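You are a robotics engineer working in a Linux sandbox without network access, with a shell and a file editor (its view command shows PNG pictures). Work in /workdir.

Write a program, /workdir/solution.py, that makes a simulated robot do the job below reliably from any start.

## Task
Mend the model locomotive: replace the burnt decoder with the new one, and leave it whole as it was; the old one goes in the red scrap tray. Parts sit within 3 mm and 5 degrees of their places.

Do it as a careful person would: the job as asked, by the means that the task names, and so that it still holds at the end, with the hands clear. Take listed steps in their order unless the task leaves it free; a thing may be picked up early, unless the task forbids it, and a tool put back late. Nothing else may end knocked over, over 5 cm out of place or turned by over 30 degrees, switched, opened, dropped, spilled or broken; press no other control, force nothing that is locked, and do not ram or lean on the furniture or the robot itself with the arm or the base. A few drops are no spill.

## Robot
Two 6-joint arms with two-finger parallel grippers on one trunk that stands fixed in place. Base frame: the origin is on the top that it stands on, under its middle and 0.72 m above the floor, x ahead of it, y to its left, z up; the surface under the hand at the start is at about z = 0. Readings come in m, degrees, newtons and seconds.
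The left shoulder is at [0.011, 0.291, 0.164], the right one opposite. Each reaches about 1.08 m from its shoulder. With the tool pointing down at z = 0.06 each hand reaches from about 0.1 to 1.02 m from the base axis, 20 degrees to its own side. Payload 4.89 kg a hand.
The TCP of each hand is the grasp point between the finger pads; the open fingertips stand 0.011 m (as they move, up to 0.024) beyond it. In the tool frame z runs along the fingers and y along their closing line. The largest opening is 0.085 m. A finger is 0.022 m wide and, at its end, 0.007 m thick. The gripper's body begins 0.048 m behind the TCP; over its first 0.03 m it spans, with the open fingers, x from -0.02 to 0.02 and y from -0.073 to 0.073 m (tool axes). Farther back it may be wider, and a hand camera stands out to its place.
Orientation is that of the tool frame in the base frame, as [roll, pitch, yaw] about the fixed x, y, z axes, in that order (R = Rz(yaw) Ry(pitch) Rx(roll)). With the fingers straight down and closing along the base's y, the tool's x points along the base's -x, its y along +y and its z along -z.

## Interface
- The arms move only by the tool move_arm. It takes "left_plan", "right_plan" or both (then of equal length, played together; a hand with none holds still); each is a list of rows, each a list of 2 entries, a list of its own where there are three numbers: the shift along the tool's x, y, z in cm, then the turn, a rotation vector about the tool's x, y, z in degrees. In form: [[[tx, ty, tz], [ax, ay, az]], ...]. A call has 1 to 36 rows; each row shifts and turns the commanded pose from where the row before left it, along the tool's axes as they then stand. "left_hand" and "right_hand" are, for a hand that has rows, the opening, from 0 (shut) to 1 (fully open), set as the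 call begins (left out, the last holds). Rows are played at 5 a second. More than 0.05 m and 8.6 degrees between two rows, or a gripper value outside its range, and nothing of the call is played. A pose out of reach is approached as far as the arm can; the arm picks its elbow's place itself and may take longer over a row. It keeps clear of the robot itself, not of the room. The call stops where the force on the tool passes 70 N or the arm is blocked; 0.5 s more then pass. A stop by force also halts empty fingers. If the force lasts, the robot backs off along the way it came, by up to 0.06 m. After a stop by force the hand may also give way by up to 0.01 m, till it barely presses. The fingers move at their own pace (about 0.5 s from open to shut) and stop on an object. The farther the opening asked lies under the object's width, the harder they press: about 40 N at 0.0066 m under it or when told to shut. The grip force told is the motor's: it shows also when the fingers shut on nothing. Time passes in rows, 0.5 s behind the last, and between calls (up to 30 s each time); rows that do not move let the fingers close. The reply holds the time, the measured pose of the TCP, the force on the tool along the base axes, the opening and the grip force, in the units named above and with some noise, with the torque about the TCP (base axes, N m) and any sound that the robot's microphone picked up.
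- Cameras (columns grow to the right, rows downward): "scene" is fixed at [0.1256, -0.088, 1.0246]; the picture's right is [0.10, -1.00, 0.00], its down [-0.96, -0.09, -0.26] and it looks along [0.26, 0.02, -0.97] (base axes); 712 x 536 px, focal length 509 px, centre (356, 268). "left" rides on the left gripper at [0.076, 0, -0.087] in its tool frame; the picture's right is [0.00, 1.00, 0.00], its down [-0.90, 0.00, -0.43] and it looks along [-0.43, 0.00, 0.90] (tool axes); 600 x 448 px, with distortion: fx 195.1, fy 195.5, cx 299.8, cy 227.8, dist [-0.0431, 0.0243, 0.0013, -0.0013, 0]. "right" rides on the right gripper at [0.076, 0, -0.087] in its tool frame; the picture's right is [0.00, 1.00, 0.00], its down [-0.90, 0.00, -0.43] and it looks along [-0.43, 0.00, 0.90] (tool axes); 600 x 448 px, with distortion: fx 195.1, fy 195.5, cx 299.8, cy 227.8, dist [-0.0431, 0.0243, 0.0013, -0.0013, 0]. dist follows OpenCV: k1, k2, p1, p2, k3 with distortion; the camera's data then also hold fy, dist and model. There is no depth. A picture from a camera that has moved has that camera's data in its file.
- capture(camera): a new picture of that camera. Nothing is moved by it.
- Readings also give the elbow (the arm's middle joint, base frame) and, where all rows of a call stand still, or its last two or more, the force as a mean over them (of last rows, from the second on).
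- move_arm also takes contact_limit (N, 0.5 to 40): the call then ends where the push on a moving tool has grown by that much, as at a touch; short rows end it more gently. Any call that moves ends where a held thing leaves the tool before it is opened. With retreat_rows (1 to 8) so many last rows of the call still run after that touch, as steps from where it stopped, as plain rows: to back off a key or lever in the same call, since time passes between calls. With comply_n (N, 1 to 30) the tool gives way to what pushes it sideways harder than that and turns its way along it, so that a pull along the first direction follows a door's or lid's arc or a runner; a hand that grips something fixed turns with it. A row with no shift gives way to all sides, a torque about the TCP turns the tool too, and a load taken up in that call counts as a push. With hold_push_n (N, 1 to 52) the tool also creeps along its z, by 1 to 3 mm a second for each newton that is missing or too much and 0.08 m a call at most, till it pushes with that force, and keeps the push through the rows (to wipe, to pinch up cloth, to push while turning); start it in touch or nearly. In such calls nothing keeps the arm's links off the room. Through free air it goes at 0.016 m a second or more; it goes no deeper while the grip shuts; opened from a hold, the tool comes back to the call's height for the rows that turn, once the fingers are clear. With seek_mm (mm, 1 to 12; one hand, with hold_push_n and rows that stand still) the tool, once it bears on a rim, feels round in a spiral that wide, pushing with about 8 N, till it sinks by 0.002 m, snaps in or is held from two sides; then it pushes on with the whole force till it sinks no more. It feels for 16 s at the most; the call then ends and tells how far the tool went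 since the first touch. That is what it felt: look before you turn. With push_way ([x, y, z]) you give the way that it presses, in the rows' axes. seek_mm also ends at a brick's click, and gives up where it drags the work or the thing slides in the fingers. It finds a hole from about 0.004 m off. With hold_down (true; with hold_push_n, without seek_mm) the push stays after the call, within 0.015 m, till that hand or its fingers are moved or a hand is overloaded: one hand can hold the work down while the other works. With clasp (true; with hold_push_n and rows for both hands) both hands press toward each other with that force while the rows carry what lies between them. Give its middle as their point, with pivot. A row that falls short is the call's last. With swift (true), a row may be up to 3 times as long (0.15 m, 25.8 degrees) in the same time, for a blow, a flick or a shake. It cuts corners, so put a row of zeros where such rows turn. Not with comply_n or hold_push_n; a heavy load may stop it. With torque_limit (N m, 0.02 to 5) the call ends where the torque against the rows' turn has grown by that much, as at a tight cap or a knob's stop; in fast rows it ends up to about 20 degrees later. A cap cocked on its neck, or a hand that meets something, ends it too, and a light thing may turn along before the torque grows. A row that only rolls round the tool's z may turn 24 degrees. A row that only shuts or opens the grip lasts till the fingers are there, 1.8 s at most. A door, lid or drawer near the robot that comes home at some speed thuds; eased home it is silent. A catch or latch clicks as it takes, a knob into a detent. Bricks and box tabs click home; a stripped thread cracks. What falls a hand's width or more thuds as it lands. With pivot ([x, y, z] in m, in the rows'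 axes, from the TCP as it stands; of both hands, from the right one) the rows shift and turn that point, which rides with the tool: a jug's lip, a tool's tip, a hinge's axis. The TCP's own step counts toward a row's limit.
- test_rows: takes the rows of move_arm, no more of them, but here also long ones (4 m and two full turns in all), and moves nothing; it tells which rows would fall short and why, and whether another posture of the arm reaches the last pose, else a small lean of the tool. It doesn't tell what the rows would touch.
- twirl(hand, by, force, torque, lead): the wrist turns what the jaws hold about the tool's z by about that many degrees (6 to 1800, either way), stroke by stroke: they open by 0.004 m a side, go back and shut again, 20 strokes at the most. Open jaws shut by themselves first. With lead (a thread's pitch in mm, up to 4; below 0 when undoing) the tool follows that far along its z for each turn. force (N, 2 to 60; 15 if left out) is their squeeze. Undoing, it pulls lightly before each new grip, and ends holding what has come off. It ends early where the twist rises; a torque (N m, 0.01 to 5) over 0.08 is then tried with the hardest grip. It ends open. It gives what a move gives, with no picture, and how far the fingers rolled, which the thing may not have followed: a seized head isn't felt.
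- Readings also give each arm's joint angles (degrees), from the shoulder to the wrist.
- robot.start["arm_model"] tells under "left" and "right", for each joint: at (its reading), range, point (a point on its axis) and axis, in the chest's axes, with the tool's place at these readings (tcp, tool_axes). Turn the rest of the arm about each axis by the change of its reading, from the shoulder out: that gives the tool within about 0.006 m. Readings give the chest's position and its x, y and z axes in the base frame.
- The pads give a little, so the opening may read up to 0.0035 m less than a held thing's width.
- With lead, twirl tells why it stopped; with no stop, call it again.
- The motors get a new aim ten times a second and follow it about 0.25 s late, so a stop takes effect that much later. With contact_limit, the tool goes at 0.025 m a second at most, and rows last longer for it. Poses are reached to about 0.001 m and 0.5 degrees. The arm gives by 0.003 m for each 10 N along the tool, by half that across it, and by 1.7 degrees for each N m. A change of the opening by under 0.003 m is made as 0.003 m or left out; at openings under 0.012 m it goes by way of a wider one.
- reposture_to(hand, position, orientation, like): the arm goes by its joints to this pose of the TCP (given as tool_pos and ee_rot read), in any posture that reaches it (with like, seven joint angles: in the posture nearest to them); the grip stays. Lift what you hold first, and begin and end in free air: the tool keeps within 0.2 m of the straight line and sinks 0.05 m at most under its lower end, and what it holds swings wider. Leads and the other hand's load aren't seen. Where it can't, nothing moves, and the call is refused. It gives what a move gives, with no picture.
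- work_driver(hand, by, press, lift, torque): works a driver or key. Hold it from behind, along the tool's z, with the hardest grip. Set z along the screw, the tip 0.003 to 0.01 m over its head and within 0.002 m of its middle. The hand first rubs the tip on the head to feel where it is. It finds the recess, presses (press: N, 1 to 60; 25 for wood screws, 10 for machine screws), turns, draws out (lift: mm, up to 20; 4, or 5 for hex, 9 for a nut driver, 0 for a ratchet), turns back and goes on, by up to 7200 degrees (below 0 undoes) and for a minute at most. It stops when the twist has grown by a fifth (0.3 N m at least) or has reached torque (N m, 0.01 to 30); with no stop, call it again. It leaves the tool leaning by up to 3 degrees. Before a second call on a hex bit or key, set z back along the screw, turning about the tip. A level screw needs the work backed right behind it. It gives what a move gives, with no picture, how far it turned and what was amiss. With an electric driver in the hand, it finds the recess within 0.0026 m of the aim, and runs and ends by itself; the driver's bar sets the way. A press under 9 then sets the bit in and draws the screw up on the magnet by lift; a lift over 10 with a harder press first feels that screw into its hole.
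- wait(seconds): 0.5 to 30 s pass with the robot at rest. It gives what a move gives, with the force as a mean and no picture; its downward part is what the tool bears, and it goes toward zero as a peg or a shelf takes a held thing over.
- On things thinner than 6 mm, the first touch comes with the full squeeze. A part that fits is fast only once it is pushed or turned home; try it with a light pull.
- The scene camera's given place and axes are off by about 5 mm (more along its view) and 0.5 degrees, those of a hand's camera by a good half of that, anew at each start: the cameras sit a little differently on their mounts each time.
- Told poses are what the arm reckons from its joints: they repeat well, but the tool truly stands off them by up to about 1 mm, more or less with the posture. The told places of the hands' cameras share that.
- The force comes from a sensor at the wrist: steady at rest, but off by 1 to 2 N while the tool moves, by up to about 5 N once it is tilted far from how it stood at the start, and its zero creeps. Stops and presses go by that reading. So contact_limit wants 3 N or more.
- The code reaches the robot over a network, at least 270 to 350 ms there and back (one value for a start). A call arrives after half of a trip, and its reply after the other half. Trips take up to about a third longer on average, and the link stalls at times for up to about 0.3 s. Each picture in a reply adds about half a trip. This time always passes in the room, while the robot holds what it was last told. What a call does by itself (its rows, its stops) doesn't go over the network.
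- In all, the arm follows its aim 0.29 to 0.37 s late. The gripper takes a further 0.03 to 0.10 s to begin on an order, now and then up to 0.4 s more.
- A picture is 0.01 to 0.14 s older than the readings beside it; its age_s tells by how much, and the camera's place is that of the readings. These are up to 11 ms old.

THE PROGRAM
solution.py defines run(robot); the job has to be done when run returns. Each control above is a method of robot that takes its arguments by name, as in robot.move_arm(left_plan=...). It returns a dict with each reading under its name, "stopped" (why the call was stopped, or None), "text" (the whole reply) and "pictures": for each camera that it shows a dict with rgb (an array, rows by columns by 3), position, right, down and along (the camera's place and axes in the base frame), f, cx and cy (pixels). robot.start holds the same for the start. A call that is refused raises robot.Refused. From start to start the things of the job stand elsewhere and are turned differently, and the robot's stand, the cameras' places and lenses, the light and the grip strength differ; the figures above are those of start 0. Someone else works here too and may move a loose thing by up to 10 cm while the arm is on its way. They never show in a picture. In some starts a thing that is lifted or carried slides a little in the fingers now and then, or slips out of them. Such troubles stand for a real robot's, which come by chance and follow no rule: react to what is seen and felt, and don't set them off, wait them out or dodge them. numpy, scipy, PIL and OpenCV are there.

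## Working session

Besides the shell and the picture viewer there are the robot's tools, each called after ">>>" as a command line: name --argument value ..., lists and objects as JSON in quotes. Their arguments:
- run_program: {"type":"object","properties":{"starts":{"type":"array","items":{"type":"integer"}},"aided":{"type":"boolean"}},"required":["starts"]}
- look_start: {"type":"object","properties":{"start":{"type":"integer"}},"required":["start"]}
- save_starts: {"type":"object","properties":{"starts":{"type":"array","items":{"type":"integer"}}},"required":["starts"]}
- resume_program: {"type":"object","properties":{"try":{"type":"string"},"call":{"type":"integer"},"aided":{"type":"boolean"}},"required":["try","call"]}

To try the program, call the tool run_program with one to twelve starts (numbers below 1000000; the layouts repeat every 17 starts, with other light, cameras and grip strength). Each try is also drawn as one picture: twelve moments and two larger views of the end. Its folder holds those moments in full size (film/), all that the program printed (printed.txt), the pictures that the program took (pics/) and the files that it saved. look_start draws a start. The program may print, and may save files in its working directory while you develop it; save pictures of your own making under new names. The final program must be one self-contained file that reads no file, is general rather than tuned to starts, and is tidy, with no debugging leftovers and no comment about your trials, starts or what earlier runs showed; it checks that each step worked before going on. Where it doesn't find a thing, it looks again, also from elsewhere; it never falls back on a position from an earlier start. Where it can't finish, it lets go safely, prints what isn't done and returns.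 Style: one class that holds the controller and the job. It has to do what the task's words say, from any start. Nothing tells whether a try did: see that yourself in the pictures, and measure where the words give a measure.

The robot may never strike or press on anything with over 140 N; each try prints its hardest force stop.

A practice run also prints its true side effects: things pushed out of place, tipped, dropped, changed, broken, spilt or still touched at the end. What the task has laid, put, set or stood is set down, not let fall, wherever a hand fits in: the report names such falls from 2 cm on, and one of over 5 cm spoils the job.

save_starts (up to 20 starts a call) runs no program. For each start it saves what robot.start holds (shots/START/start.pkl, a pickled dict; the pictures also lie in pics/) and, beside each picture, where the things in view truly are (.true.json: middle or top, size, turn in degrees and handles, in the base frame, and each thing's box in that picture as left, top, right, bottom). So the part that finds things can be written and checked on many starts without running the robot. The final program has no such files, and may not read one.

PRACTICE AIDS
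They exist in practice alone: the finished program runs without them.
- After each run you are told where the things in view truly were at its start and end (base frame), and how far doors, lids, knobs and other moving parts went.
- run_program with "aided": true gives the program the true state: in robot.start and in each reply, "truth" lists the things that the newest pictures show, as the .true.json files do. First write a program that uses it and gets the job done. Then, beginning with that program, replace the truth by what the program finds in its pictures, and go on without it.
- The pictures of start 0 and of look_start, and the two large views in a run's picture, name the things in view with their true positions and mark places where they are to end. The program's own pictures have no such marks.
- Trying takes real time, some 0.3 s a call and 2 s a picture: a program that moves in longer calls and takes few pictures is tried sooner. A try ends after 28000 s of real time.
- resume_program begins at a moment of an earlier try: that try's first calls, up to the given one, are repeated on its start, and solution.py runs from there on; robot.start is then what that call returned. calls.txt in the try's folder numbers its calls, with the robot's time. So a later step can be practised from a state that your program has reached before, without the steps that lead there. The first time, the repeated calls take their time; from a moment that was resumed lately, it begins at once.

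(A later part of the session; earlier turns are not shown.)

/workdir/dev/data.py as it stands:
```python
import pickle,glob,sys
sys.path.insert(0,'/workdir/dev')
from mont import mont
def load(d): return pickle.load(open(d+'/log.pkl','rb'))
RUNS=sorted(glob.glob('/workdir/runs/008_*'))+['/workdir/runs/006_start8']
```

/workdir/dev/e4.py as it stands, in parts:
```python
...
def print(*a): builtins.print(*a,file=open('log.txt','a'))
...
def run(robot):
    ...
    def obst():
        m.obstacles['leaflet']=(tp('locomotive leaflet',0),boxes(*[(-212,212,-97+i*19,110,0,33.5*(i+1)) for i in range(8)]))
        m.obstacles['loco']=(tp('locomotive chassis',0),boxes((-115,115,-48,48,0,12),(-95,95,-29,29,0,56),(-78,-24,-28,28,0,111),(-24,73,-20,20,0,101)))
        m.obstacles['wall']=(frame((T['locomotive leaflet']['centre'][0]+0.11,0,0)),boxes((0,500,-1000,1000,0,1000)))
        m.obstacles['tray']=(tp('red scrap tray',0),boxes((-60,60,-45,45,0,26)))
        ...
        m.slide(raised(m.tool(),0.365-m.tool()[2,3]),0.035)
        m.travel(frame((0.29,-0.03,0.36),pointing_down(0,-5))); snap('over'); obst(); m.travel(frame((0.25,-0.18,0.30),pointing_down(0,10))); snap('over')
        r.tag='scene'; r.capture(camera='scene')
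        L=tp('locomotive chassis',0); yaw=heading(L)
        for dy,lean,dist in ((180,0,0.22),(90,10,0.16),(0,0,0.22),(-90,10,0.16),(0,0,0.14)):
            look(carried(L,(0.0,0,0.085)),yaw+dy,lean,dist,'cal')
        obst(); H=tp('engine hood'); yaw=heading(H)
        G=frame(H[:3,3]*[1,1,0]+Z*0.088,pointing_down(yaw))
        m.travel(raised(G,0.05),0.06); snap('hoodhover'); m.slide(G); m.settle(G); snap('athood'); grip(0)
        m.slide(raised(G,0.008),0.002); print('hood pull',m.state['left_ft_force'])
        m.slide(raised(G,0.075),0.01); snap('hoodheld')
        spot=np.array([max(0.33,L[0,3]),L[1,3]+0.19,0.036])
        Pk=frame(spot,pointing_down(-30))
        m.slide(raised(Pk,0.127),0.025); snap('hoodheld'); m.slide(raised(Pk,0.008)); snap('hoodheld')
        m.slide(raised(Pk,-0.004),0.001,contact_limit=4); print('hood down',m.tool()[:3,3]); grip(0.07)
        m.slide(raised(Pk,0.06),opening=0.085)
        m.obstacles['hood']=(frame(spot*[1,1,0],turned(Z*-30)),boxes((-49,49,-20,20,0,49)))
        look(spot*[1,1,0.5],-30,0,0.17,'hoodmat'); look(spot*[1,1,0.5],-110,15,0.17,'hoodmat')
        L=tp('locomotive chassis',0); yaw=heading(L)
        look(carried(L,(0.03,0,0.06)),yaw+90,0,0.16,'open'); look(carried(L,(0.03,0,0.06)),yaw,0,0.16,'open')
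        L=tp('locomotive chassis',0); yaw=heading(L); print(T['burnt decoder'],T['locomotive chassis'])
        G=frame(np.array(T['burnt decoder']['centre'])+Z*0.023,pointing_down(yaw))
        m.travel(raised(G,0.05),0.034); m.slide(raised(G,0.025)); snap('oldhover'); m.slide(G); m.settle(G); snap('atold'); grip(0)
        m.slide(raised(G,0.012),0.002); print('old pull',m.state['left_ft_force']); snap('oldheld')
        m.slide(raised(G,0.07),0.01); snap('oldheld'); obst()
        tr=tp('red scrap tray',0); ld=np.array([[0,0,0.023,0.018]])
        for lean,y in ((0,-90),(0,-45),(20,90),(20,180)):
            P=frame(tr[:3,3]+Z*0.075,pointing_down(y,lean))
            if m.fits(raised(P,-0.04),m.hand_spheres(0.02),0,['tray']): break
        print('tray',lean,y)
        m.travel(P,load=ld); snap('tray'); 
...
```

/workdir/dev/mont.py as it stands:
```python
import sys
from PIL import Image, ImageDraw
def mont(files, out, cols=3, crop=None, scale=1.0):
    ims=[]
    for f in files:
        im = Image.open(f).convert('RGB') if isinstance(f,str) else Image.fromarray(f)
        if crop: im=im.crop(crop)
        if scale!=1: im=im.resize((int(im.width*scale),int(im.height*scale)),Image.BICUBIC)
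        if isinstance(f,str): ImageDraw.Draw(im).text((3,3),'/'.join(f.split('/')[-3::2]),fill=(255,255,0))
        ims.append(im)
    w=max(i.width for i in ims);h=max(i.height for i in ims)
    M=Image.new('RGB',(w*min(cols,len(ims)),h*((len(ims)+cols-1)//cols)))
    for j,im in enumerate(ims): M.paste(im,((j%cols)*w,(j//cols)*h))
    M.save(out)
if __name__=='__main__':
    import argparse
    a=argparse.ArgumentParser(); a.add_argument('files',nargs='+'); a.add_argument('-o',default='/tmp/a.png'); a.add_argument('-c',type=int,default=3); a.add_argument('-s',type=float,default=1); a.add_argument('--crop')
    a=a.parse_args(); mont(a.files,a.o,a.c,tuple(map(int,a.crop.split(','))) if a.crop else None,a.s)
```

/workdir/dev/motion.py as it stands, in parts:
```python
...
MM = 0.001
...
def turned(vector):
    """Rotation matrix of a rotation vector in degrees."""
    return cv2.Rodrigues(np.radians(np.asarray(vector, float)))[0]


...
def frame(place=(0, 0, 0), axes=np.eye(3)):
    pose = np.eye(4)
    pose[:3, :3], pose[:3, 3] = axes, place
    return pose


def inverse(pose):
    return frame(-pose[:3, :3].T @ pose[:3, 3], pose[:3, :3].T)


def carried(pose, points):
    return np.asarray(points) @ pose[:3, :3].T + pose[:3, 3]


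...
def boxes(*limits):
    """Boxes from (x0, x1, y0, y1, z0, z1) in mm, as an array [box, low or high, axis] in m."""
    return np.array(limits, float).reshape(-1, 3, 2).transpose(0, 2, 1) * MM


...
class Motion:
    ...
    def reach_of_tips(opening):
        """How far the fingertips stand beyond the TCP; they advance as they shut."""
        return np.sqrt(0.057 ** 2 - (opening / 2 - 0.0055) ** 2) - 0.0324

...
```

View /tmp/a.png

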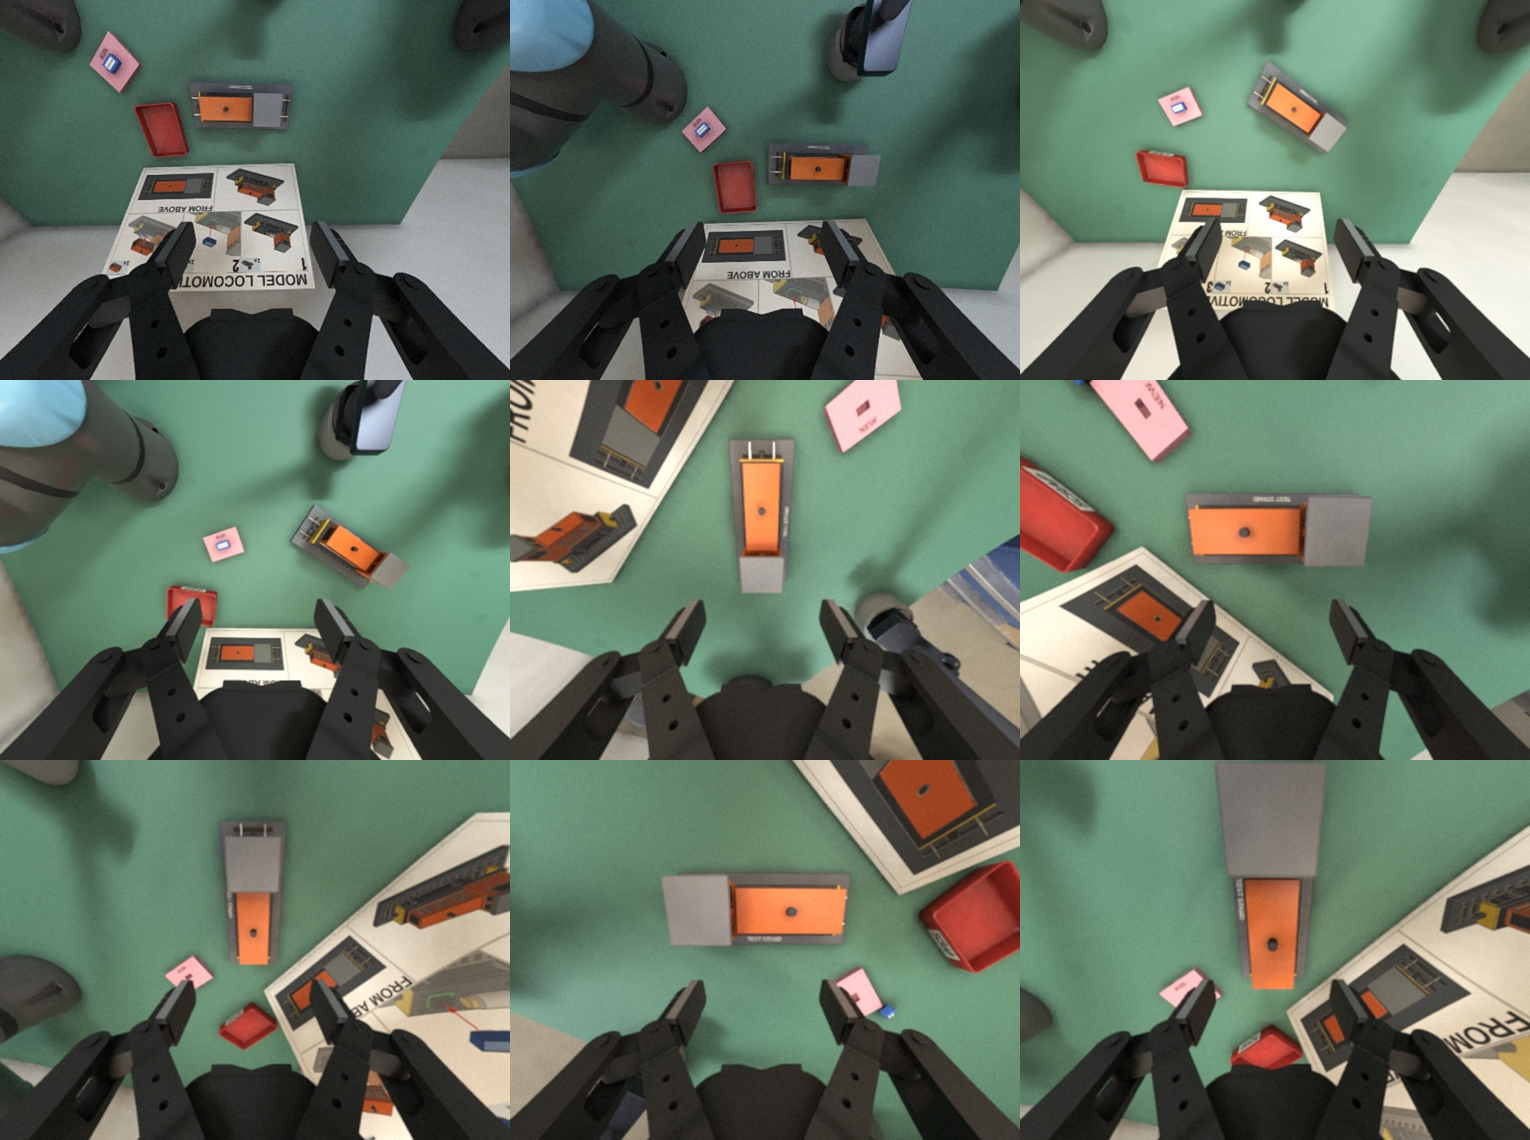

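View /tmp/b.png

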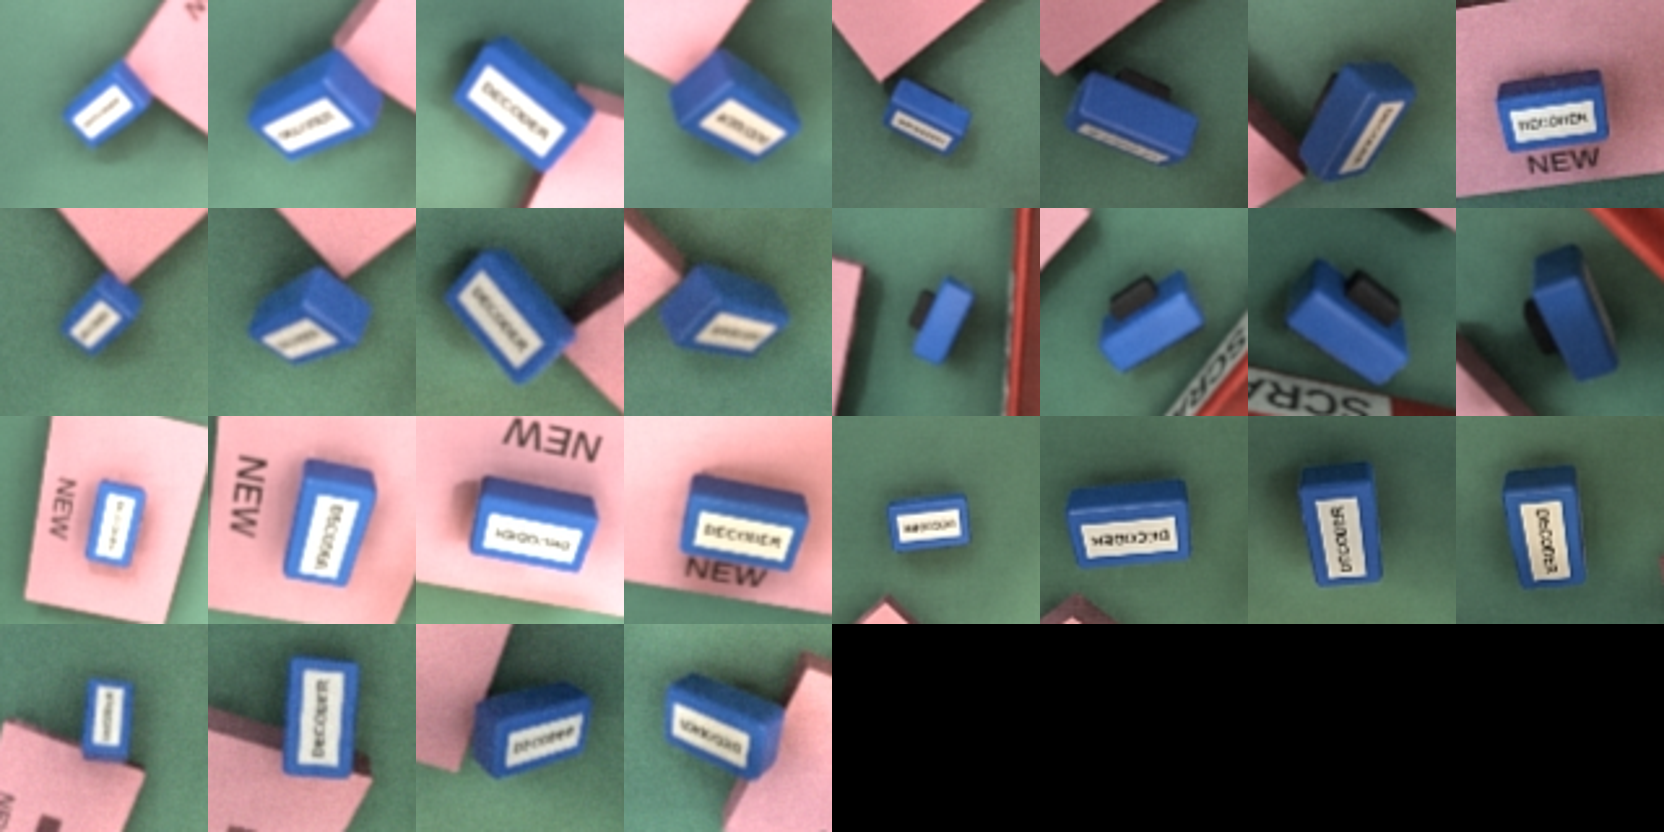

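```bash
cd /workdir; cat > dev/vis.py <<'EOF'
from types import SimpleNamespace
from scipy import ndimage
from motion import *

# Weights of red, green and blue in which a part is brighter than what lies around it.
TINTS = dict(orange=(1, -0.4, -0.6), blue=(-0.5, -0.5, 1), yellow=(0.5, 0.5, -1), green=(-0.5, 1, -0.5),
             white=(0.7, 0.3, 0), grey=(1, -1.4, 0.4), roof=(0.8, -0.8, 0.8), red=(1, -0.8, -0.2), pink=(1, -1, 0))


def model(*parts):
    """A thing as boxes: each part is (name, tint of its outline or None, rounding in mm, limits in mm)."""
    return SimpleNamespace(names=[p[0] for p in parts], tints=[p[1] for p in parts],
                           rounding=np.array([p[2] for p in parts]) * MM, boxes=boxes(*[p[3] for p in parts]))


HOOD = model(("body", "orange", 0.3, (-49, 49, -20, 20, 0, 38)), ("stack", None, 0, (-4, 4, -4, 4, 38, 49)))
DECODER = model(("body", "blue", 1.2, (-15, 15, -9, 9, -3, 9)), ("label", "white", 0, (-11, 11, -5, 5, 9, 9.1)),
                ("plug", None, 0, (-6, 6, -3, 3, -9, -3)))
CHASSIS = model(("plate", "grey", 1, (-115, 115, -48, 48, 0, 10)), ("deck", None, 0, (-84, 84, -27, 27, 12, 52)),
                ("front", "yellow", 0.3, (83, 86, -27, 27, 25, 53)), ("rear", "yellow", 0.3, (-86, -83, -27, 27, 25, 53)),
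                ("cab", None, 0, (-76, -28, -25, 25, 52, 107)), ("roof", "roof", 1, (-79, -25, -27, 27, 107, 111)),
                ("board", "green", 0, (32, 62, -14, 14, 52, 53)), ("socket", None, 0, (37.5, 56.5, -6.5, 6.5, 53, 61)),
                ("motor", None, 0, (-16, 27, -9, 9, 52, 70)),
                ("bar", None, 0, (63, 68, -17, 17, 52, 58)), ("bar2", None, 0, (-21, -16, -17, 17, 52, 58)))


def cast(parts, origin, directions):
    """Distance along each ray to each box, infinite for a miss: [..., box]."""
    with np.errstate(divide="ignore", invalid="ignore"):
        steps = (parts - origin[..., None, None, :]) / directions[..., None, None, :]
    enter, leave = steps.min(-2).max(-1), steps.max(-2).min(-1)
    return np.where((enter <= leave) & (leave > 0), enter, np.inf)


def nudged(pose, change):
    """The pose shifted (m) and turned (degrees) in its own axes."""
    return pose @ frame(change[:3], turned(change[3:6]))


class Vision:
    mount = np.eye(4)

    def view_of(self, picture, state):
        axes = np.array([picture["right"], picture["down"], picture["along"]]).T
        lens = np.array([[picture["f"], 0, picture["cx"]], [0, picture.get("fy", picture["f"]), picture["cy"]], [0, 0, 1]])
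        tool = frame(state["left_tool_pos"], Rotation.from_euler("xyz", state["left_ee_rot"], degrees=True).as_matrix())
        pad, tip = state["left_gripper_width"] / 2 / MM, Motion.reach_of_tips(state["left_gripper_width"]) / MM
        finger = [(-12.5, 12.5, pad - 0.5, pad + 16, tip - 40, tip + 1.5), (-21, 21, pad - 2, 85, -140, tip - 22)]
        gripper = finger + [(x0, x1, -y1, -y0, z0, z1) for x0, x1, y0, y1, z0, z1 in finger] + [(-40, 40, -60, 60, -140, -62)]
        return SimpleNamespace(rgb=picture["rgb"].astype(np.float32), lens=lens, bend=np.array(picture.get("dist", np.zeros(5)), float),
                               told=frame(picture["position"], Rotation.from_matrix(axes).as_matrix()),
                               tool=tool, gripper=boxes(*gripper))

    def eye(self, view):
        return view.told @ self.mount

    def pixels(self, view, points, eye=None):
        local = carried(inverse(self.eye(view) if eye is None else eye), points)
        x, y = np.moveaxis(local[..., :2] / np.maximum(local[..., 2:], 1e-3), -1, 0)
        k1, k2, p1, p2, _ = view.bend
        r2 = x * x + y * y
        swell = 1 + k1 * r2 + k2 * r2 * r2
        bent = np.stack([x * swell + 2 * p1 * x * y + p2 * (r2 + 2 * x * x), y * swell + 2 * p2 * x * y + p1 * (r2 + 2 * y * y)], -1)
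        return bent * view.lens[[0, 1], [0, 1]] + view.lens[:2, 2]

    def rays(self, view, pixels):
        flat = cv2.undistortPoints(np.asarray(pixels, float).reshape(-1, 1, 2), view.lens, view.bend)[:, 0]
        directions = np.c_[flat, np.ones(len(flat))] @ self.eye(view)[:3, :3].T
        return directions / np.linalg.norm(directions, axis=1, keepdims=True)

    def in_sight(self, view, points, things=()):
        """Which points are inside the picture and hidden neither by the gripper nor by the (pose, boxes) given."""
        spots, origin = self.pixels(view, points), self.eye(view)[:3, 3]
        seen = np.all((spots > 6) & (spots < np.array(view.rgb.shape[1::-1]) - 7), -1)
        for pose, parts in [(view.tool, view.gripper), *things]:
            start = carried(inverse(pose), origin)
            seen &= cast(parts, start, carried(inverse(pose), points) - start).min(-1) > 0.985
        return seen

    def outline(self, view, thing, pose, others, reach):
        """Finds a thing's edges near where the pose puts them: model points, normals, found offsets, weights."""
        origin = carried(inverse(pose), self.eye(view)[:3, 3])
        found = []
        for index, (box, tint, rounding) in enumerate(zip(thing.boxes, thing.tints, thing.rounding)):
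            if tint is None:
                continue
            core = box + [[rounding], [-rounding]]
            facing = np.array([origin < core[0], origin > core[1]])
            if box[1, 2] - box[0, 2] < 0.5 * MM and not origin[2] - box[1, 2] > 0.25 * np.linalg.norm(origin):
                continue
            points, outward, along, units = [], [], [], []
            for a, b, c in ((0, 1, 2), (1, 2, 0), (2, 0, 1)):
                for side_b, side_c in ((0, 0), (0, 1), (1, 0), (1, 1)):
                    if facing[side_b, b] == facing[side_c, c]:
                        continue
                    ends = core.copy()
                    ends[:, b], ends[:, c] = core[side_b, b], core[side_c, c]
                    length = np.linalg.norm(np.diff(self.pixels(view, carried(pose, ends)), axis=0))
                    if length < 6:
                        continue
                    share = np.linspace(2.2 / length, 1 - 2.2 / length, int(min(length / 2, 40)))[:, None]
                    line = ends[0] + share * (ends[1] - ends[0])
                    normal = np.cross(np.eye(3)[a], line - origin)
                    normal /= np.linalg.norm(normal, axis=1, keepdims=True)
                    normal *= np.sign(normal[0] @ (line[0] - box.mean(0)))
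                    points.append(line + rounding * normal)
                    outward.append(normal)
                    along.append(np.tile(np.eye(3)[a], (len(line), 1)))
                    units.append((line - core[0]) / (core[1] - core[0]))
            if not points:
                continue
            points, outward, along, units = np.vstack(points), np.vstack(outward), np.vstack(along), np.vstack(units)
            span = np.linalg.norm(points - origin, axis=1, keepdims=True) / view.lens[0, 0]
            blockers = [(pose, np.delete(thing.boxes, index, 0)), *others]
            seen = self.in_sight(view, carried(pose, points - 1.5 * span * outward), blockers)
            seen &= self.in_sight(view, carried(pose, points + 1.5 * span * outward), blockers)
            if not seen.any():
                continue
            points, outward, along, units = points[seen], outward[seen], along[seen], units[seen]
            spots = self.pixels(view, carried(pose, points))
            tangent = self.pixels(view, carried(pose, points + along * MM)) - spots
            tangent /= np.linalg.norm(tangent, axis=1, keepdims=True)
            normals = tangent[:, ::-1] * [1, -1]
            normals *= np.sign(np.sum(normals * (self.pixels(view, carried(pose, points + outward * MM)) - spots), 1))[:, None]
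            steps = np.arange(-reach - 2, reach + 2.01, 0.25)
            grid = spots[:, None] + steps[:, None] * normals[:, None]
            profile = np.mean([cv2.remap(view.rgb, (grid + k * tangent[:, None]).astype(np.float32), None, cv2.INTER_CUBIC)
                               for k in (-0.8, 0, 0.8)], 0) @ np.array(TINTS[tint])
            fall = -4 * ndimage.gaussian_filter1d(profile, 2.4, axis=1, order=1, mode="nearest")
            peak = np.argmax(fall * np.exp(-0.5 * (steps / (reach + 1)) ** 2), 1).clip(2, len(steps) - 3)
            rows = np.arange(len(peak))
            for _ in range(3):
                peak = (peak + np.sign(fall[rows, peak + 1] - fall[rows, peak - 1]).astype(int)
                        * (np.maximum(fall[rows, peak + 1], fall[rows, peak - 1]) > fall[rows, peak])).clip(2, len(steps) - 3)
            left, top, right = fall[rows, peak - 1], fall[rows, peak], fall[rows, peak + 1]
            offset = steps[peak] + 0.125 * ((left - right) / np.minimum(left - 2 * top + right, -1e-6)).clip(-1, 1)
            weight = ((top - 4) / 10).clip(0, 1) * (np.abs(offset) < reach)
            found.append(np.c_[points, normals, np.sum(spots * normals, 1) + offset, weight, np.full(len(top), index), units, outward, offset])
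        return np.vstack(found) if found else np.zeros((0, 15))
EOF
cat > dev/ba.py <<'EOF'
# bundle adjustment of part dimensions (development only)
import sys; sys.path.insert(0,'/workdir/dev')
from vis import *
from data import *
from scipy.optimize import least_squares
from scipy.sparse import lil_matrix
V=Vision()
def tp(t,z): return frame([t['centre'][0],t['centre'][1],z],turned(Z*t['yaw']))
# dims: (model, part, side, axis, mirrored)
DIMS=[(CHASSIS,'plate',1,0,1),(CHASSIS,'plate',1,1,1),(CHASSIS,'plate',1,2,0),(CHASSIS,'roof',0,0,0),(CHASSIS,'roof',1,0,0),(CHASSIS,'roof',1,1,1),(CHASSIS,'roof',1,2,0),(CHASSIS,'roof',0,2,0),
 (CHASSIS,'front',0,0,0),(CHASSIS,'front',1,0,0),(CHASSIS,'front',1,1,1),(CHASSIS,'front',1,2,0),(CHASSIS,'front',0,2,0),(CHASSIS,'board',0,0,0),(CHASSIS,'board',1,0,0),(CHASSIS,'board',1,1,1),(CHASSIS,'board',1,2,0),
 (HOOD,'body',1,0,1),(HOOD,'body',1,1,1),(HOOD,'body',1,2,0),(DECODER,'body',1,0,1),(DECODER,'body',1,1,1),(DECODER,'body',1,2,0)]
d0=np.array([m.boxes[m.names.index(p),s,a] for m,p,s,a,_ in DIMS]+[0.024,0.047])
def setd(d):
    for (m,p,s,a,mir),x in zip(DIMS,d):
        b=m.boxes[m.names.index(p)]; b[s,a]=x
        if mir: b[1-s,a]=-x
runs=[]
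for r in RUNS:
    L=load(r); g=[]
    for k,tags in enumerate((('cal','hoodhover'),('open','oldhover'),('socket',))):
        es=[e for e in L if e['tag'] in tags]
        g.append((tp(es[-1]['truth']['locomotive chassis'],0),[V.view_of(e['pic'],e['read']) for e in es]))
    runs.append(g)
NP=6+9
def unpack(x,i):
    p=x[len(d0)+1+i*NP:][:NP]
    return nudged(np.eye(4),p[:6]*[MM,MM,MM,1,1,1]),[nudged(runs[i][k][0],[p[6+3*k]*MM,p[7+3*k]*MM,0,0,0,p[8+3*k]]) for k in range(3)]
def things(P,k,d):
    t=[(CHASSIS,P)]
    if k==0: t.append((HOOD,P@frame((d[-2],0,0.052))))
    if k==1: t.append((DECODER,P@frame((d[-1],0,0.064))))
    return t
x=np.r_[d0/MM,0,np.zeros(NP*len(runs))]
for it,reach in enumerate((7,5,3,2,1.5,1.5)):
    d=x[:len(d0)]*MM; setd(d); obs=[]
    for i,g in enumerate(runs):
        V.mount,Ps=unpack(x,i)
        for k in range(3):
            for v in g[k][1]:
                ts=things(Ps[k],k,d)
                for j,(m,P) in enumerate(ts):
                    o=V.outline(v,m,P,[(Q,n.boxes) for n,Q in ts if n is not m],reach)
                    o=o[o[:,6]>0]
                    if m is DECODER: o=o[(o[:,7]==0)&(o[:,0]<-0.004)]
                    if len(o): obs.append((i,k,j,v,o))
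    def res(x,split=False):
        d=x[:len(d0)]*MM; setd(d); out=[]; U=[unpack(x,i) for i in range(len(runs))]
        for i,k,j,v,o in obs:
            M,Ps=U[i]; m,P=things(Ps[k],k,d)[j]; ix=o[:,7].astype(int); r=m.rounding[ix][:,None]; b=m.boxes[ix]
            pts=b[:,0]+r+o[:,8:11]*(b[:,1]-b[:,0]-2*r)+r*o[:,11:14]
            out.append((np.sum(V.pixels(v,carried(P,pts),v.told@M)*o[:,3:5],1)-o[:,5]+x[len(d0)]*0)*o[:,6])
        if split: return out
        return np.concatenate(out+[(x[:len(d0)]-d0/MM)*0.15])
    n=sum(len(o[4]) for o in obs); S=lil_matrix((n+len(d0),len(x)),dtype=int); S[:,:len(d0)+1]=1; a=0
    for i,k,j,v,o in obs: S[a:a+len(o),len(d0)+1+i*NP:len(d0)+1+(i+1)*NP]=1; a+=len(o)
    free=np.ones(len(x),bool)
    sol=least_squares(res,x,jac_sparsity=S,loss='cauchy',f_scale=max(0.3,reach/5),max_nfev=12,x_scale='jac',diff_step=None); x=sol.x
    print(it,n,'mad',np.median(np.abs(res(x))).round(3))
for (m,p,s,a,_),u,w in zip(DIMS+[(0,'hood x',0,0,0),(0,'dec x',0,0,0)],d0,x): print(p,'lo hi'.split()[s],'xyz'[a],round(u/MM,2),'->',round(w,2),end=' | ')
print()
for i,r in enumerate(RUNS): print(r[-7:],x[len(d0)+1+i*NP:][:NP].round(2))
R=res(x,True)
for m in (CHASSIS,HOOD,DECODER):
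    for ix,nm in enumerate(m.names):
        e=np.concatenate([r[o[4][:,7]==ix] for r,o in zip(R,obs) if things(np.eye(4),o[1],d)[o[2]][0] is m])
        if len(e): print(nm,len(e),'med %.2f mad %.2f out %.2f'%(np.median(e),np.median(np.abs(e)),np.mean(np.abs(e)>0.8)),end=' | ')
pickle.dump(({r:unpack(x,i) for i,r in enumerate(RUNS)}),open('/workdir/dev/mounts.pkl','wb'))
ims=[]
for i,k,vi in ((0,0,0),(0,0,1),(3,0,4),(1,1,0),(5,1,2),(6,2,0)):
    v=runs[i][k][1][vi]; V.mount,Ps=unpack(x,i); im=cv2.resize(v.rgb.astype('u1'),None,fx=3,fy=3,interpolation=cv2.INTER_CUBIC)
    for r,o in zip(R,obs):
        if o[3] is v:
            P=things(Ps[k],k,d)[o[2]][1]
            for p,e in zip(V.pixels(v,carried(P,o[4][:,:3])),r): cv2.circle(im,tuple(((p+0.5)*3-0.5).round().astype(int)),1,(255,0,0) if e>0.5 else (0,0,255) if e<-0.5 else (255,255,255),-1)
    ims.append(im[150:900,560:1260])
mont(ims,'/tmp/a.png',3,None,0.9)
EOF
time python3 dev/ba.py
```

```text
0 26120 mad 0.266
1 26023 mad 0.222
2 25458 mad 0.199
3 25167 mad 0.181
4 24624 mad 0.171
5 24532 mad 0.168
plate hi x 115.0 -> 114.8 | plate hi y 48.0 -> 47.84 | plate hi z 10.0 -> 10.44 | roof lo x -79.0 -> -78.05 | roof hi x -25.0 -> -27.0 | roof hi y 27.0 -> 27.29 | roof hi z 111.0 -> 110.24 | roof lo z 107.0 -> 105.77 | front lo x 83.0 -> 83.0 | front hi x 86.0 -> 84.75 | front hi y 27.0 -> 27.01 | front hi z 53.0 -> 49.73 | front lo z 25.0 -> 25.0 | board lo x 32.0 -> 29.85 | board hi x 62.0 -> 58.89 | board hi y 14.0 -> 14.1 | board hi z 53.0 -> 52.58 | body hi x 49.0 -> 49.1 | body hi y 20.0 -> 20.22 | body hi z 38.0 -> 38.27 | body hi x 15.0 -> 15.0 | body hi y 9.0 -> 8.86 | body hi z 9.0 -> 8.42 | hood x lo x 24.0 -> 24.37 | dec x lo x 47.0 -> 46.98 | 
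_start0 [-0.84  0.92  3.34  0.05  0.06  0.02 -0.54  0.22 -0.19  0.31  1.15 -0.23
  0.27  0.97 -0.14]
start11 [ 1.72 -0.38 -0.7   0.18  0.1  -0.2   0.44 -0.11 -0.08  0.87 -0.51  0.87
  0.99 -0.86  0.7 ]
_start2 [ 0.99 -0.4   0.22  0.06  0.37  0.11 -1.38  0.11 -0.19 -1.09 -0.09 -0.38
 -1.28  0.09 -0.25]
_start3 [ 1.33 -0.24 -0.48 -0.2   0.35  0.    0.05  1.34  0.15  0.28  1.24  0.12
  0.04  0.91  0.08]
_start5 [-0.56 -0.58  4.48  0.23  0.02 -0.03  0.07 -0.98  0.16  0.46 -0.2   0.02
  0.08 -0.09  0.01]
_start7 [-2.68  0.83 -2.19 -0.15  0.04  0.12 -0.51  0.44 -0.52 -0.12  0.39 -0.48
 -0.12  0.78 -0.63]
_start9 [ 2.79 -0.18 -3.25 -0.23  0.23 -0.29 -1.25  0.39  0.39 -0.86  0.3   0.41
 -0.89  0.05  0.26]
_start8 [-0.6   2.26 -6.6  -0.21  0.11  0.22 -0.31  0.48  0.21 -0.31  0.42  0.07
 -0.44  0.36  0.12]
plate 8135 med -0.00 mad 0.13 out 0.01 | front 193 med 0.02 mad 0.16 out 0.00 | rear 2 med -0.13 mad 0.13 out 0.00 | roof 8337 med 0.05 mad 0.27 out 0.10 | board 1758 med -0.01 mad 0.07 out 0.00 | body 5678 med -0.01 mad 0.18 out 0.02 | body 429 med 0.01 mad 0.19 out 0.08 | 
real	1m9.571s
user	1m15.297s
sys	0m0.924s
```

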